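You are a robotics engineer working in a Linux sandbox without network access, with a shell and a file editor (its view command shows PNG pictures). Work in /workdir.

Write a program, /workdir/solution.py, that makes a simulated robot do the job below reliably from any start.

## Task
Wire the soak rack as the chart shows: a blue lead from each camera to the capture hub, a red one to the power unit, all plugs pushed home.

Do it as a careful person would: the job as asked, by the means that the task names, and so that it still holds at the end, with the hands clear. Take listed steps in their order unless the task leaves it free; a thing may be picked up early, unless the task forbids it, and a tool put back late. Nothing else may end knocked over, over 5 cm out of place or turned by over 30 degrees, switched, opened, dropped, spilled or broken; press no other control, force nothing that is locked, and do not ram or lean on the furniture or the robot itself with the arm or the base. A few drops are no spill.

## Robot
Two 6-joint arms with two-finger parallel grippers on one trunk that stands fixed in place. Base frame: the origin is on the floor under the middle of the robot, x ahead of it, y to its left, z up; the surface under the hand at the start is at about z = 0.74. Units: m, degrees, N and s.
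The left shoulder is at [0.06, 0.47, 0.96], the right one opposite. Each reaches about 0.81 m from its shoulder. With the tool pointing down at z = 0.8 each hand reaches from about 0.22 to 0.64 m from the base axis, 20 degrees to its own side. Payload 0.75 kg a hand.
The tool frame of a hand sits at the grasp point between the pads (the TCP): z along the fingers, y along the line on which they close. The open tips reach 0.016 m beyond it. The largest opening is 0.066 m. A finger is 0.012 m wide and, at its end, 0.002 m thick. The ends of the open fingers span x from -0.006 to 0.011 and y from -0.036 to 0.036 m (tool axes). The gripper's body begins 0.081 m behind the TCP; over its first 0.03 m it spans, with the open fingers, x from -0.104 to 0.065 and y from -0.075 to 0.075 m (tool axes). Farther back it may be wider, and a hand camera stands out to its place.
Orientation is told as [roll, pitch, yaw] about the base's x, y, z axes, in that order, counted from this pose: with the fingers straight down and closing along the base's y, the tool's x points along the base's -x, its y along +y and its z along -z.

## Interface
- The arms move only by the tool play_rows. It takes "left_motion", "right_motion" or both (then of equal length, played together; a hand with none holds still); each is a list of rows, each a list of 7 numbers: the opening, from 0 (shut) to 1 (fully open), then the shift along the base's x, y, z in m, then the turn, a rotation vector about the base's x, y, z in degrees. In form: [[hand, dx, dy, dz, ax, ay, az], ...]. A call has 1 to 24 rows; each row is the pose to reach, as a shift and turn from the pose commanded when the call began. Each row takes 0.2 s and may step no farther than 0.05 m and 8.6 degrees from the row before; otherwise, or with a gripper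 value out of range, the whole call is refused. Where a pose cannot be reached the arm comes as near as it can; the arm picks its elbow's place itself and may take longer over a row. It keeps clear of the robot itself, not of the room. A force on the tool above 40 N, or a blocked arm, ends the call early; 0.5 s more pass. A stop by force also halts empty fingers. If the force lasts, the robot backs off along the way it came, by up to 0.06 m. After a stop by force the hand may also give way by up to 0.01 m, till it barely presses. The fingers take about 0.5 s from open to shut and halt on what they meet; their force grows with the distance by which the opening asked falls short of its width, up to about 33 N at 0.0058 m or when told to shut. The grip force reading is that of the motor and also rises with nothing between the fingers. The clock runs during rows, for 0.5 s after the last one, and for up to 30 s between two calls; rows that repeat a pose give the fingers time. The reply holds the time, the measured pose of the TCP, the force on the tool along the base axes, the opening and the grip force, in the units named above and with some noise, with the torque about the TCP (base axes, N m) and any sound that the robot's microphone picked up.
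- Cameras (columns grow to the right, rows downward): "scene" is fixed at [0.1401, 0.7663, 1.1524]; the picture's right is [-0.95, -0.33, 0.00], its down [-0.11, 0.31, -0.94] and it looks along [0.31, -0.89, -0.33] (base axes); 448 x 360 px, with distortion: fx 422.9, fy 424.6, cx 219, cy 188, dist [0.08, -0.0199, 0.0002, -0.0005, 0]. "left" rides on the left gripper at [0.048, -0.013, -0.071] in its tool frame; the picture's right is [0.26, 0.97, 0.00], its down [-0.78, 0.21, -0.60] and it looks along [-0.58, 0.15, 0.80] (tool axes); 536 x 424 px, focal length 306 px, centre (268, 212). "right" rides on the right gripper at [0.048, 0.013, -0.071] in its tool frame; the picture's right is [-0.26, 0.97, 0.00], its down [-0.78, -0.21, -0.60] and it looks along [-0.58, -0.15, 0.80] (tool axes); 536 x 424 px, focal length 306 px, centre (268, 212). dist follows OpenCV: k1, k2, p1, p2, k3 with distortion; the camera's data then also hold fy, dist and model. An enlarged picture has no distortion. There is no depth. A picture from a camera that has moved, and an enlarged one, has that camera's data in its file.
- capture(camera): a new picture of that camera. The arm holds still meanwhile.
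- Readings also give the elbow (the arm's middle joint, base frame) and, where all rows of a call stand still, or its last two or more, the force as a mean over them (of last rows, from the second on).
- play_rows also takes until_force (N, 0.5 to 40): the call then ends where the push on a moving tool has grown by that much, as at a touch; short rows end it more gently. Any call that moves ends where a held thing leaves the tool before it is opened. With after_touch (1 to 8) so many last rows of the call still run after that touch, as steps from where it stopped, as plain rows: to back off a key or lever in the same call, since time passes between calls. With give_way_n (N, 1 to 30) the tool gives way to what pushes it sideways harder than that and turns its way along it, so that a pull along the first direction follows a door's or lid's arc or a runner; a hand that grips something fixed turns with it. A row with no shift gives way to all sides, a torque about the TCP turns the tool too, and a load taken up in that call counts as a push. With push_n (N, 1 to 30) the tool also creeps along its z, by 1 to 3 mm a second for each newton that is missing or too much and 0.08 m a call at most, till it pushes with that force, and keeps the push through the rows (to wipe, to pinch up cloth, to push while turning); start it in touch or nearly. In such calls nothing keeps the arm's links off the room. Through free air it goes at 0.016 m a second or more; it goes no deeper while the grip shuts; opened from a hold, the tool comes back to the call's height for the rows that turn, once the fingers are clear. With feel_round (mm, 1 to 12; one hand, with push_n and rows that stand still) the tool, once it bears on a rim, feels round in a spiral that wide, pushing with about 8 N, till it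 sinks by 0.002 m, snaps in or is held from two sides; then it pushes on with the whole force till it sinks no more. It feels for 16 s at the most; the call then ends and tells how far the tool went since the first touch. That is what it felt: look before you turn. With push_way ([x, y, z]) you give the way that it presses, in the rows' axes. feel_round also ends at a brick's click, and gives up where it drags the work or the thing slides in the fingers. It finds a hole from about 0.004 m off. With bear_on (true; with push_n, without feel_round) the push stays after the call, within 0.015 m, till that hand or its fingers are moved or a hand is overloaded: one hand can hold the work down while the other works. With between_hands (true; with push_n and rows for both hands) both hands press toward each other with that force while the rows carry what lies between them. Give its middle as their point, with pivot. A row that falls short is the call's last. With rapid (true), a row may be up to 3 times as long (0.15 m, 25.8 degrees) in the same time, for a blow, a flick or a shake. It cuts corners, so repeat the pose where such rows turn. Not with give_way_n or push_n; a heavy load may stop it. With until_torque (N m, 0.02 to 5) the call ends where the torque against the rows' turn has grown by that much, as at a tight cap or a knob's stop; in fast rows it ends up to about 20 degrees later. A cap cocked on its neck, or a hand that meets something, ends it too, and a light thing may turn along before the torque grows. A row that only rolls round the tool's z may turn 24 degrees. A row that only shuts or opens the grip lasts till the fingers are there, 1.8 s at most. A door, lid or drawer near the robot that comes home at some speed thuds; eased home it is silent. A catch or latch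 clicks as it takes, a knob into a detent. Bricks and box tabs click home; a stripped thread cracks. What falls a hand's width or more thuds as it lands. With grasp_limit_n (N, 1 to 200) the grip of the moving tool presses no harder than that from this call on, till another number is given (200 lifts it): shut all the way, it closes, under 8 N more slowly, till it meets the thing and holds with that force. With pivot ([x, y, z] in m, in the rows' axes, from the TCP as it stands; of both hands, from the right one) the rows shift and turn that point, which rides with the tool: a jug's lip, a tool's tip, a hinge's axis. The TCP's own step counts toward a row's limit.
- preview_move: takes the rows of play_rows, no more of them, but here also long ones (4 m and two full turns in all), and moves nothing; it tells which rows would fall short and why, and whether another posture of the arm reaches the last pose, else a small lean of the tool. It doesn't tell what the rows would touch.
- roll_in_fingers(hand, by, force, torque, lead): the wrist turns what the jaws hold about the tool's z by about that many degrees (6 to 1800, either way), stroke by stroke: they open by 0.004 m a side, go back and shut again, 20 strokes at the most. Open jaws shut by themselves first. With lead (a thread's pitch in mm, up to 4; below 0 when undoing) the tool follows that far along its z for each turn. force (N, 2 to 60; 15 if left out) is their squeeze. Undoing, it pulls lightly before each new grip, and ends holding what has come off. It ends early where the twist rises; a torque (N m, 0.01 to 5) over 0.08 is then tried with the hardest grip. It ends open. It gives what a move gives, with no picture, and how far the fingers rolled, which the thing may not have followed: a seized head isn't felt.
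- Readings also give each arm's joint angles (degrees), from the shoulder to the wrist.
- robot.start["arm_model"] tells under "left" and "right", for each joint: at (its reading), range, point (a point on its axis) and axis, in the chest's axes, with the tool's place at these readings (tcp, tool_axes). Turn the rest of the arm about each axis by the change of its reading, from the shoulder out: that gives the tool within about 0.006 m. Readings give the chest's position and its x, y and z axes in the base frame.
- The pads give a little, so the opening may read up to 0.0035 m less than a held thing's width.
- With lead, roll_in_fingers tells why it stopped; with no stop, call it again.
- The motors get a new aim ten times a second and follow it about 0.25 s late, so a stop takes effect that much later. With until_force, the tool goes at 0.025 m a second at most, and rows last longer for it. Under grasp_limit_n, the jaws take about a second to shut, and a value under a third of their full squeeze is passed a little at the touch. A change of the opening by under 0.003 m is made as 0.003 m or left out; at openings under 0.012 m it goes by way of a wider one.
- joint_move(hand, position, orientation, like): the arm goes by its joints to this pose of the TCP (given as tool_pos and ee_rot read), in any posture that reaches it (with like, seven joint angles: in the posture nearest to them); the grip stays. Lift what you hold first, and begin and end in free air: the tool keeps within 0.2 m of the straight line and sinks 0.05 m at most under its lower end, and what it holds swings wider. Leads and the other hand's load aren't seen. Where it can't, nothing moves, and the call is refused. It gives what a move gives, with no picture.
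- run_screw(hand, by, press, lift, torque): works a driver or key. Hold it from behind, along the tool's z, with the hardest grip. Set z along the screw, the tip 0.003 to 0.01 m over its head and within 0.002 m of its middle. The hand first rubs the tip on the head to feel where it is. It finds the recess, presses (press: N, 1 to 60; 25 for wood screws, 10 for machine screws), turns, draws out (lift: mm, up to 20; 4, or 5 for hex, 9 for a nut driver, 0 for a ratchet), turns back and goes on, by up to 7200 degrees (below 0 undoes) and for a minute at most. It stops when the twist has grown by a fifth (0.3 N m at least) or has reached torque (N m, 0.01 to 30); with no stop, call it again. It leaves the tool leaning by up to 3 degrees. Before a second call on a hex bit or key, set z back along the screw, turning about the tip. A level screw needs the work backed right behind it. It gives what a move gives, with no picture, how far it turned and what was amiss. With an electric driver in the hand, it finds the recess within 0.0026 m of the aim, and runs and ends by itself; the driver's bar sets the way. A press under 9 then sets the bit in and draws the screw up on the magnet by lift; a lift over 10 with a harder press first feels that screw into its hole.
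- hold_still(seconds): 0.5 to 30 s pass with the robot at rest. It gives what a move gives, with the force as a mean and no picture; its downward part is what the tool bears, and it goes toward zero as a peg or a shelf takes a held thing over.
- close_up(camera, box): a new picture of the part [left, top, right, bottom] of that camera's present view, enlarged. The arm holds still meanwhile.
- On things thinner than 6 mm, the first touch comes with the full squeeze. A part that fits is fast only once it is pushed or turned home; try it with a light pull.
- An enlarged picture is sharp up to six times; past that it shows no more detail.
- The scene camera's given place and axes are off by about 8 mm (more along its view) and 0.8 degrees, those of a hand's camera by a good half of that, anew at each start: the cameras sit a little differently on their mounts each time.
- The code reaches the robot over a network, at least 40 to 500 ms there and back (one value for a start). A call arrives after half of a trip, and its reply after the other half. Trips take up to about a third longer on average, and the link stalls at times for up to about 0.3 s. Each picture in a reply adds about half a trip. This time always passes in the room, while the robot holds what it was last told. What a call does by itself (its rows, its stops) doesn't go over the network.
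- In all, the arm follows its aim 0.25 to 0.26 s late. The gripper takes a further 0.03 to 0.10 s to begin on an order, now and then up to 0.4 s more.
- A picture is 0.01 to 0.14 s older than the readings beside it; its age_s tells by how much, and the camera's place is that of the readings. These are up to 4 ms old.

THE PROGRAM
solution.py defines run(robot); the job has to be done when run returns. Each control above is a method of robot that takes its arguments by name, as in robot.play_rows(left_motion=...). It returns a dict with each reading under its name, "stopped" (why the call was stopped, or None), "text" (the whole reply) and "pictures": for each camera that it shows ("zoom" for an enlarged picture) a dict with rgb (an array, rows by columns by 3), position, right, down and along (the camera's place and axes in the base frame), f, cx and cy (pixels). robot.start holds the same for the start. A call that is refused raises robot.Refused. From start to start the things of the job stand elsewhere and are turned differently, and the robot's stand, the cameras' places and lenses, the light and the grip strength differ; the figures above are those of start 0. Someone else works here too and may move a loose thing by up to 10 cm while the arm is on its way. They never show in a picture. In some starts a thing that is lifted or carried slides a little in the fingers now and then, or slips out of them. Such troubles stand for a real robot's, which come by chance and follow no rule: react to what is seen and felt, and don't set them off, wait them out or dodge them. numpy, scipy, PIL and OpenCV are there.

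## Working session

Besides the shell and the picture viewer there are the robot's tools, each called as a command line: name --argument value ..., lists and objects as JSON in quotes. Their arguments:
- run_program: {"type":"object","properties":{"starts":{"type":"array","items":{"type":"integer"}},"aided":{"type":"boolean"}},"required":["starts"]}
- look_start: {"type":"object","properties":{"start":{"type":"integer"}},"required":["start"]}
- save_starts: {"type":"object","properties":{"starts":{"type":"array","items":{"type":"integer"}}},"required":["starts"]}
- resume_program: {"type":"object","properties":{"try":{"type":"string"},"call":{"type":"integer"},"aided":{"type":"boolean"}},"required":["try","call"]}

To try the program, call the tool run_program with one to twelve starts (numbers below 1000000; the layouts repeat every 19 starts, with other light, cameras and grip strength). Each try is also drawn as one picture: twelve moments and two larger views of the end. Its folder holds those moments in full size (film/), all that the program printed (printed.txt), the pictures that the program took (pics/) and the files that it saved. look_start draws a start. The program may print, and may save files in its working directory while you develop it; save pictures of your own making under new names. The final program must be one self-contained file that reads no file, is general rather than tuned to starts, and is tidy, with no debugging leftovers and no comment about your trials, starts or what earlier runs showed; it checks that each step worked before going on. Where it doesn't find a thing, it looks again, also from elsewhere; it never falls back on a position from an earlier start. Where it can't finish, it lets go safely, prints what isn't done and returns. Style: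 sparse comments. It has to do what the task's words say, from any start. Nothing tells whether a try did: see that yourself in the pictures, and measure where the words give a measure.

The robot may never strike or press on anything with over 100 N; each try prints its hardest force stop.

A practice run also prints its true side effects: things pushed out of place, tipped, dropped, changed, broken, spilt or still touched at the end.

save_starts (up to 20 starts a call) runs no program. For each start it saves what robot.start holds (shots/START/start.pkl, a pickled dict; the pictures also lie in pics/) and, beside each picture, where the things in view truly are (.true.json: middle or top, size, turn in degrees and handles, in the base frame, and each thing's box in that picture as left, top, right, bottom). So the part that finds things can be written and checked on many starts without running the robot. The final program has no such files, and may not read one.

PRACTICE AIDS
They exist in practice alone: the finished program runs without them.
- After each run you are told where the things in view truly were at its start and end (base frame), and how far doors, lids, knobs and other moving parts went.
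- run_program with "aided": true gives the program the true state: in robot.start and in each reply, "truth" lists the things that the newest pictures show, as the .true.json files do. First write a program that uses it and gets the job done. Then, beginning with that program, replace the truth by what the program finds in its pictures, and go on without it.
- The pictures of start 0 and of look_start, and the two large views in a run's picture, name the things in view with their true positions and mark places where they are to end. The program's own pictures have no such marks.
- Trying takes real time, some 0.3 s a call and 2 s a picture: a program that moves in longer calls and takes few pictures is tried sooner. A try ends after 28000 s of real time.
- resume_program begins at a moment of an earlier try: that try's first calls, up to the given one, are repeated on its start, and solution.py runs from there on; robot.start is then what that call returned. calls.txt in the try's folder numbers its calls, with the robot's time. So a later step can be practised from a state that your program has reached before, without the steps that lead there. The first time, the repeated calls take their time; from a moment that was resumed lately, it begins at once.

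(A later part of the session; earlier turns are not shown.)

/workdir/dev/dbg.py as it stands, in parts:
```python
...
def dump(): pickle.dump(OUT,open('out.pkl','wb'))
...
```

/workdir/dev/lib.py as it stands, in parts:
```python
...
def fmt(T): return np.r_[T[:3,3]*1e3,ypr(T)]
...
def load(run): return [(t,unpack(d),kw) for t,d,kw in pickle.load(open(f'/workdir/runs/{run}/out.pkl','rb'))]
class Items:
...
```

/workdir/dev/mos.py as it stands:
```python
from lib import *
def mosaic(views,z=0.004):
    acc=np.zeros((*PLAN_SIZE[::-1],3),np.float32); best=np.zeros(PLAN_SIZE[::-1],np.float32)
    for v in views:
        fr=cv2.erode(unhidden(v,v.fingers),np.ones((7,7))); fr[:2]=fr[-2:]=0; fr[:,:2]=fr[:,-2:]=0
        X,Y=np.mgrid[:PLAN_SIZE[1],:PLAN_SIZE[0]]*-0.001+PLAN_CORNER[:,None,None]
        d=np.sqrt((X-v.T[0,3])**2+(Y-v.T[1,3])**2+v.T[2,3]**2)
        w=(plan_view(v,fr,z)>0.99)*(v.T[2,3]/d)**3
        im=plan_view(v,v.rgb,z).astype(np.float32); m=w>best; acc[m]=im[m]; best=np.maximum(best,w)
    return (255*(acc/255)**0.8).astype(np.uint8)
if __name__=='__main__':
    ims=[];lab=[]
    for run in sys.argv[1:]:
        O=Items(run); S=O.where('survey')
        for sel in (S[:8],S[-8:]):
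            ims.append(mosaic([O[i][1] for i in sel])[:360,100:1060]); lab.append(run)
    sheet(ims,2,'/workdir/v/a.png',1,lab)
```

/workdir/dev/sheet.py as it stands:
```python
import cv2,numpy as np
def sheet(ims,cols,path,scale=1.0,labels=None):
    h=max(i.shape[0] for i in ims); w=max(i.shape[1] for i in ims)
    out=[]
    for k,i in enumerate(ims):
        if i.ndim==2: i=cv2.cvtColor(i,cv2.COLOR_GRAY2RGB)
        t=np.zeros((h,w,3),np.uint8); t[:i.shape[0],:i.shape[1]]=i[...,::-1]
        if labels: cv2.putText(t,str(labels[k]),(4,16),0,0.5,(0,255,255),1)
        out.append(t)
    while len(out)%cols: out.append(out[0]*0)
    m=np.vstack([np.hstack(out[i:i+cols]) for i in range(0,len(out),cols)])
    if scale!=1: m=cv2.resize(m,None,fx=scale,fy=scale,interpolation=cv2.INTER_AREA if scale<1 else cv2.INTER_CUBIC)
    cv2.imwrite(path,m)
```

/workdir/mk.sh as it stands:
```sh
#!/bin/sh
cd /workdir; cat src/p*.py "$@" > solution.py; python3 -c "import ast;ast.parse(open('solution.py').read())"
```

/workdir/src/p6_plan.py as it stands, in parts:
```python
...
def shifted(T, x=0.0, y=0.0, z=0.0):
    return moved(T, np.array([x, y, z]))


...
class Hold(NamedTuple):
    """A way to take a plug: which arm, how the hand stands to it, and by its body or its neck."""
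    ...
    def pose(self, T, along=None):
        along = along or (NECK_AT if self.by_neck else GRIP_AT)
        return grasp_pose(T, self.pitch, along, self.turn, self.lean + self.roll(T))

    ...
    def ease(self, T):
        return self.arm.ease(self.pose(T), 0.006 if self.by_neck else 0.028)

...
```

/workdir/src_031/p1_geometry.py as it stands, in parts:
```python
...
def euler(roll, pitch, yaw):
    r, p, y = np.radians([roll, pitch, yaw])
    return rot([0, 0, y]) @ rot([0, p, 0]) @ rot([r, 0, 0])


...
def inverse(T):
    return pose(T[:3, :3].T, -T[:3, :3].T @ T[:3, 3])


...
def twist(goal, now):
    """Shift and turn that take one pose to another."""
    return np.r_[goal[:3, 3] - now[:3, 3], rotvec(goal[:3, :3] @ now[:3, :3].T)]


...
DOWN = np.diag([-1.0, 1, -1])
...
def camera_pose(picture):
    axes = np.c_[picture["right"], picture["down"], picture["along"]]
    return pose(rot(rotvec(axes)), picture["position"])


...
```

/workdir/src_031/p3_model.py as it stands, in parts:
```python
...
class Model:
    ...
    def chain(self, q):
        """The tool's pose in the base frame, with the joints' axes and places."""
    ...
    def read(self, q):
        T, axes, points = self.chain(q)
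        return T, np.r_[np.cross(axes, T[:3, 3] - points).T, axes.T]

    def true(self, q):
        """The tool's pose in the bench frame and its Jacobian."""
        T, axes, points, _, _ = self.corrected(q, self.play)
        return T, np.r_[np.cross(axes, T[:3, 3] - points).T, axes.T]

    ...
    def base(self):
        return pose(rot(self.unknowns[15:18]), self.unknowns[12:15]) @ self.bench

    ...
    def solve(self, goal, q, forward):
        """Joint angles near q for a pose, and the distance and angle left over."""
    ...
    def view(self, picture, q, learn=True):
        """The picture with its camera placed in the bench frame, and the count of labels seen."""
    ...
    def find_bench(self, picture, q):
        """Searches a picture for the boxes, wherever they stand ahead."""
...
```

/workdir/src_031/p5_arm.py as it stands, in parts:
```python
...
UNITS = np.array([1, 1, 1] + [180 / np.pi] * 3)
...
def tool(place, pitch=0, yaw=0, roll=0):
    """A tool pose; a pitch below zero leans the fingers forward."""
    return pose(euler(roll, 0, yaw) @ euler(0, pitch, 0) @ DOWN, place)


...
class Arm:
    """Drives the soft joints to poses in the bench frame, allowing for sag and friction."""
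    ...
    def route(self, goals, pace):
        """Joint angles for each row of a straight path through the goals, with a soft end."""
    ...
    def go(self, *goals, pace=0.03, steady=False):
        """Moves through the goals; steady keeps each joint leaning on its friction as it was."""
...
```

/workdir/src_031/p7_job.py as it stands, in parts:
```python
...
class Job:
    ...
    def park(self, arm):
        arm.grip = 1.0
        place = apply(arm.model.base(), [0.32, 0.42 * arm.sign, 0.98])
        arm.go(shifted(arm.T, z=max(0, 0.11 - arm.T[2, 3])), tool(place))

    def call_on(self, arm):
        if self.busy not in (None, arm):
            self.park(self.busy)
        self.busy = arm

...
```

```bash
cd /workdir && cat src/p4_plugs.py; cat dev/dbg.py
```

```text
# Plugs. A plug's frame sits where the metal leaves the body, with x along the metal.

SIZES = {"blue": (0.016, 0.010, 0.0018), "red": (0.012, 0.012, 0.001)}  # width, height, edge
BODY = 0.028
NECK = 0.010
METAL = 0.010


def plug_parts(colour, width, height, edge):
    """Points on the convex parts of a plug: body, strain relief, start of the cable, metal."""
    a = np.radians(np.arange(0, 360, 10))
    quarter = np.radians(np.arange(0, 91, 15))

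    def ring(x, radius):
        return np.c_[np.full(len(a), x), radius * np.cos(a), radius * np.sin(a)]

    rims = [(x, edge * np.cos(b)) for b in quarter
            for x in (edge * (np.sin(b) - 1), edge * (1 - np.sin(b)) - BODY)]
    if colour == "red":
        body = np.vstack([ring(x, width / 2 - edge + r) for x, r in rims])
        metal = np.vstack([ring(0, 0.0028), ring(METAL, 0.0028)])
    else:
        out = np.sign(ring(0, 1) + 1e-9) * [0, width / 2 - edge, height / 2 - edge]
        body = np.vstack([ring(x, r) + out for x, r in rims])
        metal = np.array(list(itertools.product((0, METAL), (-0.006, 0.006), (-0.0023, 0.0023))))
    end = -BODY - NECK
    return (body, np.vstack([ring(-BODY, 0.0039), ring(end, 0.0025)]),
            np.vstack([ring(end, 0.0026), ring(end - 0.02, 0.004)]), metal)


PARTS = {colour: plug_parts(colour, *size) for colour, size in SIZES.items()}


def outline(view, colour, T, against_metal=True):
    """Points along a plug's outline in a view, with their outward directions in the picture."""
    hulls = []
    from_behind = apply(inverse(T), view.T[:3, 3])[0] < 0
    for part in PARTS[colour][:3 if against_metal and from_behind else 4]:
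        points = apply(T, part)
        px = view.project(points).astype(np.float32)
        order = cv2.convexHull(px, returnPoints=False).ravel()
        hulls.append((points[order], px[order]))
    spacing = view.f * 0.0008 / max(0.03, view.local(T[:3, 3])[2])
    found = []
    for k, (points, px) in enumerate(hulls[:2]):
        sides = np.roll(px, -1, 0) - px
        ends = np.r_[0, np.cumsum(norm(sides, axis=1))]
        at = np.arange(0, ends[-1], max(spacing, 1.5))
        i = np.searchsorted(ends, at, "right") - 1
        share = ((at - ends[i]) / np.diff(ends)[i])[:, None]
        keep = np.ones(len(at), bool)
        for _, other in hulls[:k] + hulls[k + 1:]:
            keep &= [cv2.pointPolygonTest(other, p.tolist(), True) < -spacing * 0.7
                     for p in px[i] + share * sides[i]]
        normals = sides[i] @ [[0, -1], [1, 0]] / np.diff(ends)[i, None]
        found.append(np.c_[points[i] + share * (np.roll(points, -1, 0) - points)[i], normals][keep])
    found = np.vstack(found)
    return found[:, :3], found[:, 3:]


def find_edges(view, colour, px, normals, reach, any_ground):
    """Distance from each point to the nearest edge of something of the plug's colour."""
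    steps = np.arange(-reach - 3, reach + 3.1, 0.5)
    rgb = sample(view.smooth, px[:, None] + steps[:, None] * normals[:, None])
    tints, steps = tint(rgb, colour), steps[6:-6]
    inside, outside = tints[:, :-12], tints[:, 12:]
    strength = tints[:, 4:-8] - tints[:, 8:-4]
    if any_ground:
        light = np.log(rgb.sum(2) + 20)
        strength = np.maximum(strength, 0) + 0.25 * np.abs(light[:, 4:-8] - light[:, 8:-4])
        usable = (inside > 0.07) & (outside < inside) & (strength > 0.035)
    else:
        usable = (inside > 0.12) & (outside < 0.08) & (strength > 0.08)
    rows = np.arange(len(px))
    best = np.argmax(usable * strength / (1 + (steps / reach) ** 2), axis=1)
    change = rgb[:, 4:-8] - rgb[:, 8:-4]
    slope = np.einsum("nsc,nc->ns", change, change[rows, best])
    slope *= np.abs(steps - steps[best, None]) <= 2.5
    slope = np.clip(slope - 0.5 * slope.max(1, keepdims=True), 0, None)
    return slope @ steps / (slope.sum(1) + 1e-9), usable[rows, best]


def fit_plug(view, colour, T, doubt, search, free, any_ground=False):
    """Fits a plug's pose to its outline. Doubt is the expected error along and about its axes.

    Returns the pose and the share of the outline in plain view that was found.
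    """
    centre = pose(None, [-BODY / 2, 0, 0])
    T = expected = T @ centre
    axes = np.kron(np.eye(2), T[:3, :3])
    prior = axes @ np.diag(np.asarray(doubt, float) ** -2) @ axes.T
    for reach in np.geomspace(search, 0.0007, 9):
        scale = view.f / max(0.03, view.local(T[:3, 3])[2])
        points, normals = outline(view, colour, T @ inverse(centre), any_ground)
        px = view.project(points)
        seen = ((px > 3) & (px < view.size - 4)).all(1)
        seen &= sample(free, (px + 2 * normals)[None])[0] > 0.5
        if seen.sum() < 0.25 * len(seen):
            return expected @ inverse(centre), 0.0
        points, normals, px = points[seen], normals[seen], px[seen]
        error, usable = find_edges(view, colour, px, normals, max(2, round(reach * scale)), any_ground)
        soft = max(0.7, reach * scale / 6)
        weight = usable / (1 + (error / soft) ** 2) / (4 * soft ** 2)
        slope = np.einsum("ni,nia->na", normals, view.slopes(points))
        J = np.c_[slope, np.cross(points - T[:3, 3], slope)]
        T = moved(T, np.linalg.solve((J.T * weight) @ J + prior,
                                     (J.T * weight) @ error + prior @ twist(expected, T)))
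    hits = usable & (np.abs(error) < max(1.0, 0.0002 * scale))
    return T @ inverse(centre), hits.sum() / max(len(hits), 0.6 * len(seen))


def best_fit(view, colour, guesses, doubt, fingers, oddness=lambda T: 0):
    """The best fit in a close view from these first guesses; an odd pose has to fit better."""
    free, fits = unhidden(view, fingers), []
    for T in guesses:
        fits.append(fit_plug(view, colour, T, doubt, 0.003, free, True))
        if fits[-1][1] - oddness(fits[-1][0]) > 0.9:
            break
    return max(fits, key=lambda fit: fit[1] - oddness(fit[0]))


def refit(view, colour, T):
    """The fit of a loose plug near this pose; it may lean on a cable or be rolled by its own."""
    def oddness(fit):
        return (colour == "blue") * abs(roll_of(fit)) / 500 + 8 * max(0, middle(fit)[2] - middle(T)[2] - 0.003)

    guesses = [varied(T, x=x) for x in (0, -0.004, 0.004)] + [varied(T, z=0.004)]
    if colour == "blue":
        guesses += [varied(T, z=0.002, roll=roll) for roll in (20, -20, 45, -45, 90)]
    return best_fit(view, colour, guesses, [0.004, 0.003, 0.002, 0.2, 0.1, 0.1], view.fingers, oddness)


def seek_leaning(view, colour, others):
    """The fit of a plug in any attitude, as when a cable holds it up, on a view's thickest spot."""
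    rack = np.array(list(itertools.product(*BOXES[0].T)))
    free = unhidden(view, [*view.fingers, rack, *(plug.hull() for plug in others)])
    mask = (tint(view.smooth, colour) > 0.09) * free
    thick = cv2.distanceTransform(np.pad(mask, 1).astype(np.uint8), cv2.DIST_L2, 5)[1:-1, 1:-1]
    _, parts = cv2.connectedComponents((thick > 0.8 * thick.max()).astype(np.uint8))
    spot = np.argwhere(parts == parts.flat[np.argmax(thick)]).mean(0)[::-1]
    eye, ray = view.T[:3, 3], view.T[:3, :3] @ [*(spot - view.centre) / view.f, 1]
    rolls, guesses = (0, 45, -45, 90) if colour == "blue" else (0,), []
    for pitch, roll, yaw in itertools.product((0, 25, -25, 45, 65), rolls, range(0, 360, 20)):
        centre = eye + ray * (0.008 + 0.0003 * abs(pitch) - eye[2]) / ray[2]
        guesses.append(pose(euler(roll, pitch, yaw), centre) @ pose(None, [BODY / 2, 0, 0]))
    if thick.max() < 0.0038 * view.f / view.local(centre)[2]:
        return guesses[0], 0.0
    return best_fit(view, colour, guesses, [0.005] * 3 + [0.2] * 3, view.fingers,
                    lambda T: 20 * max(0, abs(lowest(colour, T) - 0.003) - 0.005))


def lowest(colour, T):
    return apply(T, np.vstack([*PARTS[colour][:2], PARTS[colour][3]]))[:, 2].min()


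def turned_round(T):
    return T @ pose(euler(0, 0, 180), [-BODY, 0, 0])


def varied(T, x=0, z=0, roll=0, pitch=0):
    """A plug's pose shifted and turned about its middle."""
    centre = pose(None, [-BODY / 2, 0, 0])
    return T @ centre @ pose(euler(roll, pitch, 0), [x, 0, z]) @ inverse(centre)


def lying(colour, x, y, yaw):
    """Pose of a plug that lies on the table with the middle of its body at x, y."""
    return pose(euler(0, 0, yaw), [x, y, SIZES[colour][1] / 2]) @ pose(None, [BODY / 2, 0, 0])


def roll_of(T, near=0):
    """A plug is the same either way up; of its two rolls, the one nearest to this."""
    return near + (angles(T)[0] - near + 90) % 180 - 90


def middle(T):
    return apply(T, [-BODY / 2, 0, 0])


def plug_stencils(colour):
    x, y = np.mgrid[32:-33:-1, 32:-33:-1] * 0.001
    half = SIZES[colour][0] / 2
    stencils = []
    for a in np.radians(np.arange(0, 360, 10)):
        along, aside = x * np.cos(a) + y * np.sin(a), np.abs(y * np.cos(a) - x * np.sin(a))
        body = (np.abs(along) < BODY / 2) & (aside < half)
        neck = (along < -BODY / 2) & (along > -0.028) & (aside < 0.0025)
        nose = (along > 0.018) & (along < 0.026) & (aside < 0.004)
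        flanks = (np.abs(along) < 0.021) & (np.abs(aside - half - 0.005) < 0.002)
        stencils.append(sum(weight * part / part.sum() for weight, part in
                            ((0.7, body), (0.3, neck), (-0.2, nose), (-0.6, flanks))))
    return np.array(stencils, np.float32)


PLUG_STENCILS = {colour: plug_stencils(colour) for colour in SIZES}
PLAN_CORNER, PLAN_SIZE = np.array([0.15, 0.58]), (1160, 550)


def plan_view(view, image, height=0.005):
    """The image as a plan of the table, at a millimetre a pixel with the rack at the top."""
    return view.flatten(image, [*PLAN_CORNER, height], [0, -0.001, 0], [-0.001, 0, 0], PLAN_SIZE)


def unhidden(view, hulls):
    """Mask of the pixels that these convex things leave free."""
    free = np.ones(view.size[::-1], np.float32)
    for hull in hulls:
        if view.local(hull)[:, 2].max() > 0.02:
            cv2.fillConvexPoly(free, cv2.convexHull(view.project(hull).astype(np.int32)), 0)
    return free


def behind_boxes(view):
    """Outline in the plan of the part of the table that the boxes cover or hide."""
    eye = view.T[:3, 3]
    corners = np.array(list(itertools.product((-0.003, 0.15), (-0.323, 0.323), (0.005, BOX_TOP + 0.002))))
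    cast = eye + (corners - eye) * (eye[2] - 0.005) / np.maximum(eye[2] - corners[:, 2:], 0.02)
    return cv2.convexHull(((PLAN_CORNER - cast[:, :2]) * 1000)[:, ::-1].astype(np.int32))


def find_plugs(view, colour, hulls=()):
    """Loose plugs in a view, each with the share of its outline that was found."""
    free = unhidden(view, [*view.fingers, *hulls])
    plan = plan_view(view, np.clip(tint(view.smooth, colour) / 0.16, 0, 1) * free)
    cv2.fillConvexPoly(plan, behind_boxes(view), 0)
    plan[:33] = plan[-33:] = plan[:, :33] = plan[:, -33:] = 0
    depth = cv2.distanceTransform((plan > 0.5).astype(np.uint8), cv2.DIST_L2, 5)
    rows, columns = np.nonzero((depth[::2, ::2] > 4.4) & (depth[::2, ::2] < 16))
    if not len(rows):
        return []
    windows = np.lib.stride_tricks.sliding_window_view(plan, (65, 65))
    stencils = PLUG_STENCILS[colour].reshape(36, -1)
    scores = windows[2 * rows - 32, 2 * columns - 32].reshape(len(rows), -1) @ stencils.T
    places = PLAN_CORNER - 0.002 * np.c_[rows, columns]
    found = []
    for _ in range(14):
        k, turn = np.unravel_index(np.argmax(scores), scores.shape)
        if scores[k, turn] < 0.5:
            break
        guesses = [lying(colour, *places[k], 10 * turn + flip) for flip in (0, 180)
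                   if scores[k, (turn + flip // 10) % 36] > scores[k, turn] - 0.2]
        fits = [fit_plug(view, colour, T, [0.006, 0.004, 0.001, 0.05, 0.05, 0.2], 0.005, free) for T in guesses]
        if colour == "blue" and max(share for _, share in fits) < 0.8:  # it may stand on its edge
            for guess, roll in itertools.product(guesses, (90, 45, -45)):
                T, share = fit_plug(view, colour, varied(guess, z=0.003, roll=roll),
                                    [0.006, 0.004, 0.001, 0.2, 0.05, 0.2], 0.005, free)
                if share > 0.85 and middle(T)[0] < -BODY / 2:
                    fits.append((lying(colour, *middle(T)[:2], heading(T)), share - 0.2))
        found.append(max(fits, key=lambda fit: fit[1]))
        scores[norm(places - places[k], axis=1) < 0.011] = 0
    return distinct(found)


def distinct(found):
    """The best of the finds at each place."""
    kept = []
    for T, share in sorted(found, key=lambda find: -find[1]):
        apart = [np.abs(apply(inverse(other), middle(T)) + [BODY / 2, 0, 0]) for other, _ in kept]
        if share > 0.5 and not any(x < 0.024 and y < 0.008 for x, y, _ in apart):
            kept.append((T, share))
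    return kept


# The chart

def read_chart(view):
    """The columns of the chart that a view shows whole, each as a score and its entries."""
    down = -0.001 * euler(0, 30, 0)[:, 2]
    flat = view.flatten(view.rgb, [0.19, 0.35, 0.15] - 170 * down, [0, -0.001, 0], down, (700, 280))
    ink = 255 - flat.min(2).astype(np.float32)
    paper = cv2.dilate(cv2.blur(flat, (3, 3)), np.ones((25, 25))).astype(np.float32)
    balanced = 200 * (flat + np.float32(20)) / (paper + 20)
    columns = {}
    for column, names in (("camera", CAMERAS), ("blue", "1234"), ("red", "1234")):
        best = 0.8
        for scale in (0.92, 0.98, 1.04, 1.1):
            scores = {}
            for name in names:
                stencil = cv2.resize(STENCILS[name][3:-3], None, fx=scale, fy=scale)
                h, w = stencil.shape
                padded = np.pad(ink, ((h // 2, h), (w // 2, w)), "edge")
                score = cv2.matchTemplate(padded, cv2.GaussianBlur(stencil, (0, 0), 1),
                                          cv2.TM_CCOEFF_NORMED)[:280, :700]
                if column != "camera":
                    score *= cv2.blur(tint(balanced, column), (21, 29)) > 0.02
                scores[name] = cv2.dilate(score, np.ones((9, 11)))
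            pitch = round(44 * scale)
            for order in itertools.permutations(names):
                score = np.min([scores[name][k * pitch:280 - (3 - k) * pitch]
                                for k, name in enumerate(order)], 0).max()
                if score > best:
                    best, columns[column] = score, (score, order)
    return columns




import pickle, time
np.set_printoptions(precision=2,suppress=True,linewidth=220)
def ypr(T):
    R=T[:3,:3]; return np.degrees([np.arctan2(R[2,1],R[2,2]),-np.arcsin(R[2,0]),np.arctan2(R[1,0],R[0,0])])
def fmt(T): return np.r_[T[:3,3]*1e3,ypr(T)].round(1)
def mm(e): return np.asarray(e)*[1e3,1e3,1e3,57.3,57.3,57.3]
def pack(v): return dict(rgb=cv2.imencode('.png',v.rgb)[1].tobytes(),f=v.f,cx=v.centre[0]+.5,cy=v.centre[1]+.5,T=v.T,hidden=v.fingers,tool=v.tool,labels=getattr(v,'labels',-1))
OUT=[]
def keep(tag,v,**kw): OUT.append((tag,pack(v),kw)); return v
def dump(): pickle.dump(OUT,open('out.pkl','wb'))
LOGF=[]
def log(*a):
    if not LOGF: LOGF.append(open('log.txt','w'))
    print(*a,file=LOGF[0],flush=True)
class Enough(Exception): pass
FAILS=[]
def count_failure():
    FAILS.append(1)
    if len(FAILS)>=12: raise Enough()
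```

```bash
cd /workdir && ls runs | tail -15; ls runs/032_start70; sed -n 520,570p runs/032_start70/calls.txt | cut -c1-260; grep -n "relay\|FAILED\|STOP\|anchor" runs/032_start70/log.txt | head -40
```

```text
031_start53
031_start54
031_start55
032_start57
032_start58
032_start59
032_start60
032_start61
032_start64
032_start65
032_start66
032_start67
032_start68
032_start69
032_start70
calls.txt
film
film.png
items
log.txt
pics
printed.txt
solution.py
520 874.0 s play_rows
521 876.6 s play_rows
522 879.1 s play_rows
523 880.5 s play_rows
524 882.9 s play_rows
525 884.4 s play_rows
526 890.0 s play_rows
527 892.8 s play_rows
528 898.0 s play_rows
529 898.2 s capture
530 898.6 s close_up
531 905.0 s play_rows
532 910.5 s play_rows
533 910.6 s capture
534 912.4 s play_rows
535 912.5 s capture
536 912.8 s close_up
537 913.7 s play_rows
538 915.5 s play_rows
539 916.6 s play_rows
540 919.4 s play_rows
541 920.5 s play_rows
542 922.9 s play_rows
543 924.4 s play_rows
544 927.4 s play_rows
545 928.6 s play_rows
546 931.2 s play_rows
547 932.9 s play_rows
548 936.9 s play_rows
549 939.6 s play_rows
550 941.7 s play_rows
551 944.1 s play_rows
552 949.0 s play_rows
553 949.1 s capture
554 949.6 s close_up
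555 955.4 s play_rows
556 957.3 s play_rows
557 959.6 s play_rows
558 959.7 s capture
559 962.3 s play_rows
560 966.3 s play_rows
561 966.5 s capture
562 966.7 s close_up
563 968.4 s play_rows
564 969.6 s play_rows
565 970.9 s play_rows
566 972.1 s play_rows
567 973.4 s play_rows
568 974.7 s play_rows
569 976.0 s play_rows
570 977.2 s play_rows
1:      anchor left [ 0.19  1.03  0.81 -0.22 -0.02  0.15] None
2:      anchor right [ 0.23  0.81  0.87 -0.32 -0.36  0.22] None
218:  relay left 0 180 15 True [-187.9   22.     5.     0.    -0.    30. ]
228:  relay left -30 180 0 False [-187.9  -38.     5.     0.    -0.    30. ]
232:  FAILED the fingers came down on something
237:  relay left 0 180 0 True [-187.9  -38.     5.     0.    -0.    30. ]
240:  FAILED a pose is out of the left arm's reach
242:  FAILED a pose is out of the left arm's reach
244:  FAILED a pose is out of the left arm's reach
246:  FAILED a pose is out of the left arm's reach
248:  FAILED a pose is out of the left arm's reach
250:  FAILED a pose is out of the left arm's reach
252:  FAILED a pose is out of the left arm's reach
254:  FAILED a pose is out of the left arm's reach
256:  FAILED a pose is out of the left arm's reach
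258:  FAILED a pose is out of the left arm's reach
260:  FAILED a pose is out of the left arm's reach
```

```bash
cd /workdir && python3 -c "
import pickle,numpy as np,glob
f=sorted(glob.glob('shots/*/start.pkl'))[0]
s=pickle.load(open(f,'rb'))
print(f, s['arm_model']['left']['range'], s['arm_model']['left']['at'], s['arm_model']['left']['axis'])
print(s['arm_model']['left']['point'])
"; ls shots; cat dev/mkres.py; cat dev/exp5.py
```

```text
shots/0/start.pkl [[-175.0, 175.0], [-104.0, 70.0], [0.0, 0.0], [2.0, 178.0], [-175.0, 175.0], [-105.0, 126.0], [-175.0, 175.0]] [51.28, 13.08, 0.0, 85.22, -0.1, 82.65, 51.04] [[0.0, 0.0, -1.0], [0.7802, 0.6255, 0.0], [0.0, 0.0, 0.0], [0.7802, 0.6255, 0.0], [-0.6189, 0.7721, 0.1443], [0.7804, 0.6253, 0.0018], [0.009, -0.014, 0.9999]]
[[0.06, 0.47, -0.048], [0.06, 0.47, 0.0], [0.06, 0.47, 0.0], [0.1388, 0.3718, 0.2787], [0.2625, 0.2174, 0.2499], [0.3244, 0.1401, 0.2354], [0.3235, 0.1416, 0.1307]]
0
1
10
100
101
102
103
104
11
12
13
14
15
16
17
18
19
2
20
21
22
23
24
25
26
27
28
29
3
30
31
32
33
34
39
4
41
43
5
6
62
7
8
81
9
import sys,pickle
n=sys.argv[1]
st=pickle.load(open(f'/workdir/shots/{n}/start.pkl','rb'))
S={k:st[k] for k in ('arm_model','chest position')}
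import json
open('/workdir/dev/res_head.py','w').write('START='+repr(json.loads(json.dumps(S,default=lambda a:a.tolist())))+'''
def setup(robot):
    robot.start.update(START)
    robot.start['pictures']={s:robot.capture(camera=s)['pictures'][s] for s in ('left','right')}
    job=Job(robot)
    for arm in job.arms: job.park(arm)
    for arm in job.arms: job.calibrate(arm)
    ports={'blue':dict(zip('ABCD',(3,1,2,4))),'red':dict(zip('ABCD',(1,3,4,2)))}
    for c in SIZES:
        for cam in 'ABCD':
            a,b=[Plug(c,None) for _ in 'ab']; a.mate,b.mate=b,a
            for p,y,n in ((a,bay_y(cam,c),'camera '+cam),(b,port_y(c,ports[c][cam]),'port %d'%ports[c][cam])):
                p.T=p.socket=pose(None,[0,y,SOCKET_Z]); p.seated=True; p.name=c+' '+n
            job.plugs+=[a,b]
    return job
''')

def run(robot):
    job=setup(robot)
    try:
        for _ in range(3):
            job.review()
            if all(p.seated for p in job.plugs): break
            for p in job.plugs: job.wire(p)
    except Enough: print('enough')
    finally: dump()
    for arm in job.arms: job.park(arm)
    print([p.name for p in job.plugs if not p.seated])
```

```bash
cd /workdir && sed -n 208,244p runs/032_start70/log.txt | cut -c1-220; ls runs/032_start70/items runs/032_start70/pics | head -30; cat runs/032_start70/printed.txt | head -30; ls runs/032_start70/pics | wc -l
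```

```text
    push 10 [10.77  0.63 -0.24] [-0.51 -0.1   0.05] [-24.3, -6.9, 4.5] True
    slack [10.36  0.7   0.01]
  home [ 0.9 -0.   0.1  0.2 -0.   0.2] 0.98
== blue plug for camera C [-166.8  108.2    4.2    2.8    0.6   40.7] t 782.0 pic 88
  leaning [-177.5   81.2    8.     0.    -0.     0. ] 0.0 0.0
  close [-166.8  108.2    4.2    2.8    0.6   40.7] 0.0 False
  moved blue plug for camera C [-166.8  108.2    4.2    2.8    0.6   40.7] [-121.3  217.3    5.     0.    -0.   175.1] 0.79
  close [-119.5  215.6    6.9   70.6   18.7  170.1] 0.88 True
  room 23.4 4.5 0
  plan None
  relay left 0 180 15 True [-187.9   22.     5.     0.    -0.    30. ]
  grip -37 16 4.5
  hover [-0.5  1.7  0.5  0.6  0.6 -1.9] 1.0
  at [-0.88  0.2  -0.09  0.12  0.41 -0.07] 0
  closed 0.0043
== blue plug for camera C [-187.9   22.     5.     0.    -0.    30. ] t 884.4 pic 106
  moved blue plug for camera C [-187.9   22.     5.     0.    -0.    30. ] [-215.     0.5    5.     0.    -0.   168.8] 0.8
  close [-214.7    0.4    8.3  -40.1    0.   168.9] 0.99 True
  room 20.9 7.0 0
  plan None
  relay left -30 180 0 False [-187.9  -38.     5.     0.    -0.    30. ]
  grip -14 30 20.9
  hover [-0.8  0.4 -0.3  2.  -0.5 -0.1] 1.0
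  at [  -8.01   34.34 -156.35   33.55  -25.56  -32.43] -28.09347413627028
  FAILED the fingers came down on something
== blue plug for camera C [-213.9    0.1    7.8  -38.1   -0.4  169.1] t 939.6 pic 109
  close [-214.9    0.5    9.2   13.3   -0.8  168.9] 0.93 True
  room 10.9 4.0 1
  plan False
  relay left 0 180 0 True [-187.9  -38.     5.     0.    -0.    30. ]
  grip -39 16 4.0
  hover [-2.7  1.7  3.9 -7.9 -2.   2.7] 0.56
  FAILED a pose is out of the left arm's reach
== blue plug for camera C [-212.3   -0.8   13.3    5.4   -3.4  171. ] t 968.4 pic 112
  FAILED a pose is out of the left arm's reach
== blue plug for camera C [-212.3   -0.8   13.3    5.4   -3.4  171. ] t 969.6 pic 112
  FAILED a pose is out of the left arm's reach
runs/032_start70/items:
0000_survey.pkl
0001_survey.pkl
0002_survey.pkl
0003_survey.pkl
0004_survey.pkl
0005_survey.pkl
0006_survey.pkl
0007_survey.pkl
0008_survey.pkl
0009_survey.pkl
0010_survey.pkl
0011_survey.pkl
0012_mark.pkl
0013_over.pkl
0014_close.pkl
0015_hover.pkl
0016_over.pkl
0017_close.pkl
0018_hover.pkl
0019_after.pkl
0020_over.pkl
0021_close.pkl
0022_hover.pkl
0023_over.pkl
0024_close.pkl
0025_hover.pkl
0026_after.pkl
0027_over.pkl
0028_close.pkl
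Trouble with the blue plug for camera C: the fingers came down on something
Trouble with the blue plug for camera C: a pose is out of the left arm's reach
While letting go: a pose is out of the left arm's reach
While letting go: a pose is out of the left arm's reach
While letting go: a pose is out of the left arm's reach
Trouble with the blue plug for camera C: a pose is out of the left arm's reach
While letting go: a pose is out of the left arm's reach
While letting go: a pose is out of the left arm's reach
While letting go: a pose is out of the left arm's reach
Trouble with the blue plug for camera C: a pose is out of the left arm's reach
While letting go: a pose is out of the left arm's reach
While letting go: a pose is out of the left arm's reach
While letting go: a pose is out of the left arm's reach
Trouble with the blue plug for camera C: a pose is out of the left arm's reach
While letting go: a pose is out of the left arm's reach
While letting go: a pose is out of the left arm's reach
While letting go: a pose is out of the left arm's reach
Trouble with the blue plug for hub port 2: a pose is out of the left arm's reach
While letting go: a pose is out of the left arm's reach
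While letting go: a pose is out of the left arm's reach
While letting go: a pose is out of the left arm's reach
Trouble with the blue plug for hub port 2: a pose is out of the left arm's reach
While letting go: a pose is out of the left arm's reach
While letting go: a pose is out of the left arm's reach
While letting go: a pose is out of the left arm's reach
Trouble with the blue plug for hub port 2: a pose is out of the left arm's reach
While letting go: a pose is out of the left arm's reach
While letting go: a pose is out of the left arm's reach
While letting go: a pose is out of the left arm's reach
Trouble with the blue plug for hub port 2: a pose is out of the left arm's reach
320
```

save_starts --starts '[70,61]'

```text
shots/70: start.pkl, pics/000_scene.true.json, pics/000_right.true.json, pics/000_left.true.json
shots/61: start.pkl, pics/000_scene.true.json, pics/000_right.true.json, pics/000_left.true.json
```

```bash
cd /workdir && ls runs/032_start70/pics | tail -30; cat runs/032_start70/pics/$(ls runs/032_start70/pics | grep json | tail -1); cat dev/flat.py; cat dev/mos2.py
```

```text
554_zoom.json
554_zoom.png
556_left.json
556_left.png
558_left.json
558_left.png
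559_zoom.json
559_zoom.png
568_left.json
568_left.png
580_right.json
580_right.png
581_zoom.json
581_zoom.png
585_left.json
585_left.png
587_left.json
587_left.png
588_zoom.json
588_zoom.png
605_right.json
605_right.png
606_zoom.json
606_zoom.png
611_left.json
611_left.png
614_left.json
614_left.png
615_zoom.json
615_zoom.png
{"position": [0.3551, -0.084, 1.098], "right": [-0.7131, 0.6016, -0.3597], "down": [0.6604, 0.7487, -0.0572], "along": [0.2349, -0.2784, -0.9313], "f": 917.8, "cx": -266.5, "cy": 93.7, "age_s": 0.045}from lib import *
# usage: flat.py run:idx,idx run:idx ...
ims=[];lab=[]
for a in sys.argv[2:]:
    run,sel=a.split(':'); O=Items(run)
    for i in map(int,sel.split(',')):
        t,v,kw=O[i]; im=(255*(v.rgb/255.)**.75).astype(np.uint8)
        if kw.get('T') is not None: draw(v,kw['colour'],kw['T'],im)
        ims.append(cv2.resize(im[::-1,::-1],None,fx=.72,fy=.72,interpolation=cv2.INTER_AREA)); lab.append(f'{run[9:]}:{i} {t}')
sheet(ims,int(sys.argv[1]),'/workdir/v/a.png',1,lab)
from mos import *
ims=[];lab=[]
for run in sys.argv[1:]:
    O=Items(run); S=O.where('survey'); M=O.where('mark')
    for sel in ([i for i in S if i<M[0]],[i for i in S if i<M[1]][-12:],S[-12:]):
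        ims.append(mosaic([O[i][1] for i in sel])[90:450,140:1020]); lab.append(run)
sheet(ims,3,'/workdir/v/a.png',0.75,lab)
```

```bash
cd /workdir && cat dev/lib.py | head -70; cat dev/mos.py; cat dev/t47.py | head -40
```

```text
import sys,glob,pickle,time
sys.path.insert(0,'/workdir/dev')
from sheet import sheet
import numpy as np
np.set_printoptions(precision=2,suppress=True,linewidth=200)
for _f in sorted(glob.glob('/workdir/src/p*.py')): exec(compile(open(_f).read(),_f,'exec'))
def draw(v,colour,T,im=None,col=(255,255,0)):
    im=v.rgb.copy() if im is None else im
    p,n=outline(v,colour,T)
    for x,y in v.project(p):
        if 0<=x<im.shape[1]-1 and 0<=y<im.shape[0]-1: im[int(round(y)),int(round(x))]=col
    return im
def ypr(T):
    R=T[:3,:3]; return np.degrees([np.arctan2(R[2,1],R[2,2]),-np.arcsin(R[2,0]),np.arctan2(R[1,0],R[0,0])])
def fmt(T): return np.r_[T[:3,3]*1e3,ypr(T)]
exec(open('/workdir/dev/dbg.py').read())
def unpack(d):
    v=View(d,d['T']); v.hidden=v.fingers=d['hidden']; v.tool=d.get('tool'); v.labels=d['labels']; return v
def load(run): return [(t,unpack(d),kw) for t,d,kw in pickle.load(open(f'/workdir/runs/{run}/out.pkl','rb'))]
class Items:
    def __init__(s,run):
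        s.files=sorted(glob.glob(f'/workdir/runs/{run}/items/*.pkl')); s.all=None
        if s.files: s.tags=[f.rsplit('_',1)[1][:-4] for f in s.files]
        else: s.all=pickle.load(open(f'/workdir/runs/{run}/out.pkl','rb')); s.tags=[o[0].split()[0] for o in s.all]
    def __len__(s): return len(s.tags)
    def __getitem__(s,i):
        t,d,kw=s.all[i] if s.all else pickle.load(open(s.files[i],'rb'))
        if isinstance(d['rgb'],bytes): d=dict(d,rgb=cv2.imdecode(np.frombuffer(d['rgb'],np.uint8),1))
        return t,unpack(d),kw
    def where(s,*tag): return [i for i,t in enumerate(s.tags) if t in tag]
OLDF=np.array([[x, y, z] for z, xs, ys in ((0.0175, (-0.004, 0.011), (-0.001, 0.005)),(-0.062, (-0.028, 0.034), (-0.002, 0.045))) for x in xs for y in ys])
def old_tool(v):
    a,b=v.hidden; op=norm(a[0]-b[0])+0.002
    f=OLDF+[0,op/2,0]; P=np.vstack([f,f*[1,-1,1]]); Q=np.vstack([a,b])
    U,S,Vt=np.linalg.svd((Q-Q.mean(0)).T@(P-P.mean(0))); R=U@np.diag([1,1,np.linalg.det(U@Vt)])@Vt
    return pose(R,Q.mean(0)-R@P.mean(0)),op
TIGHT=np.array([[x, y, z] for z, xs, ys in ((0.0168, (-0.0035, 0.0095), (0.0, 0.0035)),(-0.055, (-0.017, 0.021), (0.006, 0.033))) for x in xs for y in ys])
def upgrade(v):
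    T,op=old_tool(v); v.tool=T; s=np.sign((inverse(T)@v.T)[1,3])
    v.fingers=[apply(T,(TIGHT+[0,op/2,0])*[1,k,1]) for k in (s,-s)]; v.opening=op; v.side=s
    return v
from lib import *
def mosaic(views,z=0.004):
    acc=np.zeros((*PLAN_SIZE[::-1],3),np.float32); best=np.zeros(PLAN_SIZE[::-1],np.float32)
    for v in views:
        fr=cv2.erode(unhidden(v,v.fingers),np.ones((7,7))); fr[:2]=fr[-2:]=0; fr[:,:2]=fr[:,-2:]=0
        X,Y=np.mgrid[:PLAN_SIZE[1],:PLAN_SIZE[0]]*-0.001+PLAN_CORNER[:,None,None]
        d=np.sqrt((X-v.T[0,3])**2+(Y-v.T[1,3])**2+v.T[2,3]**2)
        w=(plan_view(v,fr,z)>0.99)*(v.T[2,3]/d)**3
        im=plan_view(v,v.rgb,z).astype(np.float32); m=w>best; acc[m]=im[m]; best=np.maximum(best,w)
    return (255*(acc/255)**0.8).astype(np.uint8)
if __name__=='__main__':
    ims=[];lab=[]
    for run in sys.argv[1:]:
        O=Items(run); S=O.where('survey')
        for sel in (S[:8],S[-8:]):
            ims.append(mosaic([O[i][1] for i in sel])[:360,100:1060]); lab.append(run)
    sheet(ims,2,'/workdir/v/a.png',1,lab)
from lib import *
import re,os
# cramped picks: (run, index of hover)
out=[]
for run in sorted(os.listdir('/workdir/runs')):
    if run[:3] not in ('021','024','028','031') or not os.path.exists(f'/workdir/runs/{run}/log.txt'): continue
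    try: O=Items(run)
    except Exception as e: continue
    H=O.where('hover'); L=open(f'/workdir/runs/{run}/log.txt').read().splitlines()
    k=-1; wiring=False
    for i,l in enumerate(L):
        if l.startswith('== ') and 'tidy' not in l: wiring=True
        if l.startswith('  grip'): g=l.split()
        if l.startswith('  hover'):
            k+=1
            if float(g[3])<1.0 and wiring:
                nxt=[x.strip()[:60] for x in L[i+1:i+40]]
                end=next((j for j,x in enumerate(nxt) if x.startswith('==')),40)
                res=[x for x in nxt[:end] if 'FAILED' in x or 'pop' in x or 'STOP' in x]
                out.append((run,H[k],g[1:],O.tags[H[k]+1],res))
for o in out: print(o)
pickle.dump(out,open('/tmp/cramped.pkl','wb'))
```

```bash
cd /workdir/dev && cat > t49.py <<'EOF'
from lib import *
class R: pass
r=R(); r.start=pickle.load(open('/workdir/shots/70/start.pkl','rb'))
r.start.setdefault('text','')
arm=Arm(r,'left')
O=Items('032_start70')
import json
# bench pose from an item and its json
t=json.load(open('/workdir/shots/70/pics/000_scene.true.json'))
for k in (t if isinstance(t,list) else t.get('things',t))[:6]: print(k)
for i in range(100,112):
    tg,v,kw=O[i]; print(i,tg,fmt(v.tool@pose(DOWN)).round(0))
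EOF
python3 t49.py; for n in 554 556 558 559 568; do cat ../runs/032_start70/pics/${n}_*.json; echo; done
```

```text
{'name': 'data lead', 'centre': [0.336, 0.365, 0.742], 'corners': [[0.263, 0.383, 0.742], [0.262, 0.346, 0.742], [0.43, 0.341, 0.745], [0.428, 0.387, 0.745]], 'top_z': 0.745, 'box': [81, 191, 101, 243]}
{'name': 'data plug', 'centre': [0.449, 0.388, 0.745], 'size': [0.016, 0.01, 0.046], 'yaw': -87.0, 'tilt': 90, 'foot_top_z': [0.74, 0.75], 'box': [80, 176, 87, 193]}
{'name': 'data plug', 'centre': [0.451, 0.34, 0.745], 'size': [0.016, 0.01, 0.046], 'yaw': -93.0, 'tilt': 90, 'foot_top_z': [0.74, 0.75], 'box': [97, 175, 104, 191]}
{'name': 'data lead', 'centre': [0.363, 0.289, 0.742], 'corners': [[0.288, 0.304, 0.742], [0.437, 0.226, 0.745], [0.455, 0.269, 0.745], [0.305, 0.337, 0.742]], 'top_z': 0.745, 'box': [101, 181, 142, 232]}
{'name': 'data plug', 'centre': [0.474, 0.26, 0.745], 'size': [0.016, 0.01, 0.046], 'yaw': -115.0, 'tilt': 90, 'foot_top_z': [0.74, 0.75], 'box': [124, 166, 134, 181]}
{'name': 'data plug', 'centre': [0.456, 0.216, 0.745], 'size': [0.016, 0.01, 0.046], 'yaw': -117.0, 'tilt': 90, 'foot_top_z': [0.74, 0.75], 'box': [140, 178, 147, 188]}
100 survey [-200.   39.  191.   -0.    6.   -0.]
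101 survey [-67. 132. 192.  -0.   6.   0.]
102 over [-101.  209.  101.    0.    6.  -40.]
103 close [-101.  209.  101.    0.    6.  -40.]
104 hover [-81. 215.  57. -15.   0. -10.]
105 neck [-55. 205.  57. -15.   0. -10.]
106 over [-190.   21.  106.    0.    6.   30.]
107 close [-190.   21.  106.    0.    6.   30.]
108 hover [-210.  -46.  200.    0.   -6.    1.]
109 over [-192.    5.  110.    0.    6.   40.]
110 close [-192.    5.  110.    0.    6.   40.]
111 hover [-154.  -91.  270.  -32.   29.   17.]
{"position": [0.3878, 0.2088, 0.9142], "right": [0.4187, 0.9078, 0.0233], "down": [0.7538, -0.3618, 0.5486], "along": [0.5065, -0.2122, -0.8357], "f": 764.5, "cx": 263.0, "cy": 498.8, "age_s": 0.032}
{"position": [0.3014, -0.0165, 0.9707], "right": [-0.2705, 0.9626, -0.0157], "down": [0.8152, 0.2377, 0.5282], "along": [0.5121, 0.13, -0.849], "f": 306.5, "cx": 268.0, "cy": 212.0, "age_s": 0.045}
{"position": [0.4029, 0.2141, 0.8667], "right": [-0.1036, 0.96, -0.2602], "down": [0.8015, 0.2354, 0.5496], "along": [0.5889, -0.1516, -0.7939], "f": 306.5, "cx": 268.0, "cy": 212.0, "age_s": 0.02}
{"position": [0.4029, 0.2142, 0.8667], "right": [-0.1036, 0.96, -0.2601], "down": [0.8016, 0.2354, 0.5495], "along": [0.5888, -0.1516, -0.794], "f": 915.2, "cx": 165.0, "cy": 630.0, "age_s": 0.046}
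{"position": [0.4287, 0.2036, 0.8674], "right": [-0.1031, 0.9603, -0.2593], "down": [0.8013, 0.2346, 0.5502], "along": [0.5892, -0.1511, -0.7937], "f": 306.5, "cx": 268.0, "cy": 212.0, "age_s": 0.031}
```

```bash
cd /workdir/dev && cat > t49.py <<'EOF'
from lib import *
import json
class R: pass
r=R(); r.start=pickle.load(open('/workdir/shots/70/start.pkl','rb'))
r.start.setdefault('text','')
arm=Arm(r,'left')
def pic(f):
    d=json.load(open(f)); d['rgb']=cv2.imread(f[:-4]+'png')[...,::-1].copy(); return d
fs=sorted(glob.glob('/workdir/runs/032_start70/pics/*_left.json'))
print([f[-13:-5] for f in fs[:3]])
fs=fs[1:] if '000_' in fs[0] else fs
q=arm.q
p=pic(fs[0]); q,_=arm.model.solve(camera_pose(p)@inverse(arm.model.mount),q,arm.model.read)
print(arm.model.find_bench(p,q))
for f in fs[1:12]:
    p=pic(f); arm.model.view(p,arm.rest)
print(np.degrees(arm.model.unknowns[:6]), arm.model.base()[:3,3])
for f in fs[-6:]:
    p=json.load(open(f)); q,e=arm.model.solve(camera_pose(p)@inverse(arm.model.mount),arm.rest,arm.model.read)
    print(f[-13:],np.degrees(q),e,fmt(arm.model.true(q)[0]@pose(DOWN)))
    if '580' in f or '585' in f: arm.q=q
pickle.dump(arm.model,open('/tmp/m70.pkl','wb'))
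T=pose(euler(-38.1,-0.4,169.1),[-.2139,.0001,.0078])
hold=Hold(arm,-30,180,0,False)
g=hold.pose(T); print('grasp',fmt(g@pose(DOWN)),hold.ease(T))
path=arm.route([shifted(g,z=0.08),shifted(g,z=0.028)],0.03)
print(np.degrees(path))
T_,ax,pts=arm.model.chain(path[-1]); print(pts)
EOF
python3 t49.py
```

```text
['000_left', '007_left', '008_left']
True
[-0.25 -0.06  0.14  0.13  2.45 -0.9 ] [-0.52  0.01 -0.74]
558_left.json [28.89 33.36 95.49 18.94 45.56  7.27] 1.382113924833272e-05 [-80.6 215.   56.8 -14.9   0.2  -9.8]
568_left.json [28.51 37.49 87.35 17.75 49.45  8.61] 5.26883928076189e-06 [-54.6 204.8  57.5 -14.7   0.2  -9.9]
585_left.json [66.56 57.28 21.14 -6.16 96.95 67.02] 1.0229213768144895e-06 [-209.8  -47.6  194.4    0.4   -6.3    0.9]
587_left.json [66.61 57.71 19.04 -6.43 98.32 66.58] 4.689122462064002e-06 [-209.4  -47.4  200.9    0.2   -6.6    0.6]
611_left.json [ 56.39  51.18  11.23  28.94  55.21 124.46] 0.00019390203437803774 [-142.  -146.5  419.8  -46.7   53.6   44.3]
614_left.json [51.53 54.41 21.27 36.2  78.   79.51] 9.959970744727615e-07 [-154.5  -92.4  275.3  -33.3   29.4   16.8]
grasp [-206.3   -8.6   23.6   31.7  -26.2  -26.1] 6.126074121277347
[[ 67.04  56.6   23.49  -7.82  95.86  66.47]
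 [ 67.98  55.54  27.64 -11.14  93.93  65.5 ]
 [ 68.93  54.86  31.18 -14.44  92.27  64.74]
 [ 69.86  54.45  34.35 -17.73  90.77  64.2 ]
 [ 70.79  54.22  37.29 -21.01  89.37  63.86]
 [ 71.71  54.16  40.05 -24.29  88.07  63.69]
 [ 72.6   54.24  42.66 -27.58  86.88  63.69]
 [ 73.48  54.46  45.14 -30.86  85.78  63.85]
 [ 74.33  54.84  47.47 -34.15  84.81  64.17]
 [ 75.16  55.36  49.67 -37.44  83.95  64.63]
 [ 75.57  56.77  51.12 -39.19  82.4   65.82]
 [ 75.56  58.63  51.36 -39.33  80.78  67.15]
 [ 75.56  59.96  51.32 -39.43  79.77  67.98]
 [ 75.56  60.65  51.26 -39.49  79.28  68.38]]
[[ 0.06  0.47  0.91]
 [ 0.06  0.47  0.96]
 [ 0.13  0.19  1.05]
 [ 0.18  0.01  0.98]
 [ 0.2  -0.08  0.94]
 [ 0.26 -0.05  0.86]]
```

```bash
cd /workdir && cat > dev/exp6.py <<'EOF'

def run(robot):
    job=Job(robot)
    for arm in job.arms: job.park(arm)
    rng=np.random.default_rng(0); res=[]
    for arm in job.arms:
        arm.model.bench=pose(None,[-0.525,0,-0.74])
        job.call_on(arm)
        arm.go(tool([-0.12,0.12*arm.sign,0.15]))
        n=0
        while n<450:
            g=tool([rng.uniform(-0.27,-0.04),arm.sign*rng.uniform(-0.15,0.45) if n%3==0 else arm.sign*rng.uniform(-0.15,0.12),rng.choice([0.02,0.02,0.06,0.12,0.2])],rng.uniform(-42,12),rng.uniform(-165,165) if n%2 else rng.uniform(-50,50),rng.choice([0,0,15,-15,28,-28,38,-38]))
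            if arm.ease(g)<2: continue
            q,_=arm.model.solve(g,arm.rest,arm.model.true)
            first=arm.model.read(arm.aim)[0]
            rows=[[1.0,*(twist(arm.model.read(a)[0],first)*UNITS).tolist()] for a in np.linspace(arm.aim,q,7)[1:]]
            try: t=robot.preview_move(**{arm.side+'_motion':rows})['text']
            except robot.Refused as e: t='REFUSED '+str(e)
            res.append((arm.side,g,q,arm.model.chain(q),t)); n+=1
    pickle.dump(res,open('prev.pkl','wb'))
    for arm in job.arms: job.park(arm)
EOF
./mk.sh dev/dbg.py dev/exp6.py
```

```text
(no output)
```

run_program --starts '[0]'

```text
start 0: the program ran to its end; ended at 473 s after 909 calls; force stops 0; side effects: none; picture: runs/034_start0/film.png
truly, at the start (base frame, m): data lead middle [0.278, 0.262, 0.742]; data plug middle [0.39, 0.294, 0.745], turned -85.0 degrees; data plug middle [0.393, 0.246, 0.745], turned -86.0 degrees; data lead middle [0.304, 0.198, 0.743]; data plug middle [0.42, 0.201, 0.745], turned -100.0 degrees; data plug middle [0.412, 0.154, 0.745], turned -101.0 degrees; data lead middle [0.298, 0.092, 0.742]; data plug middle [0.414, 0.105, 0.745], turned -96.0 degrees; data plug middle [0.409, 0.057, 0.745], turned -96.0 degrees; data lead middle [0.352, -0.014, 0.742]; data plug middle [0.464, 0.018, 0.745], turned -86.0 degrees; data plug middle [0.467, -0.03, 0.745], turned -86.0 degrees; power lead middle [0.311, -0.1, 0.742]; power plug middle [0.426, -0.081, 0.746], turned -92.0 degrees; power plug middle [0.424, -0.128, 0.746], turned -92.0 degrees; power lead middle [0.289, -0.199, 0.742]
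truly, at the end (base frame, m): data lead middle [0.278, 0.262, 0.742]; data plug middle [0.39, 0.294, 0.745], turned -85.0 degrees; data plug middle [0.393, 0.246, 0.745], turned -86.0 degrees; data lead middle [0.304, 0.198, 0.743]; data plug middle [0.42, 0.201, 0.745], turned -100.0 degrees; data plug middle [0.412, 0.154, 0.745], turned -101.0 degrees; data lead middle [0.298, 0.092, 0.742]; data plug middle [0.414, 0.105, 0.745], turned -96.0 degrees; data plug middle [0.409, 0.057, 0.745], turned -96.0 degrees; data lead middle [0.352, -0.014, 0.742]; data plug middle [0.464, 0.018, 0.745], turned -86.0 degrees; data plug middle [0.467, -0.03, 0.745], turned -86.0 degrees; power lead middle [0.311, -0.1, 0.742]; power plug middle [0.426, -0.081, 0.746], turned -92.0 degrees; power plug middle [0.424, -0.128, 0.746], turned -92.0 degrees; power lead middle [0.289, -0.199, 0.742]
```

```bash
cd /workdir/dev && cat > t50.py <<'EOF'
from lib import *
import re,collections
R=pickle.load(open('/workdir/runs/034_start0/prev.pkl','rb'))
c=collections.Counter(re.sub(r'-?[\d.]+','#',r[4]) for r in R)
for k,v in c.most_common(12): print(v,repr(k[:600]))
EOF
python3 t50.py
```

```text
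887 'every row is in reach'
6 "left hand would fall short: row # (row #: the arm would meet the robot's body; short by # m and # degrees; no clear posture reaches the last pose from here; it does with the tool turned by [#, #, #] degrees about the base axes)"
3 "right hand would fall short: row # (row #: the arm would meet the robot's body; short by # m and # degrees; no clear posture reaches the last pose from here; it does with the tool turned by [#, #, #] degrees about the base axes)"
2 "left hand would fall short: row # (row #: the arm would meet the robot's body; short by # m and # degrees; no clear posture reaches the last pose from here)"
1 "left hand would fall short: row # (row #: the arm would meet the robot's body; short by # m and # degrees; another posture of the arm reaches the last pose)"
1 "right hand would fall short: row # (row #: the arm would meet the robot's body; short by # m and # degrees; no clear posture reaches the last pose from here)"
```

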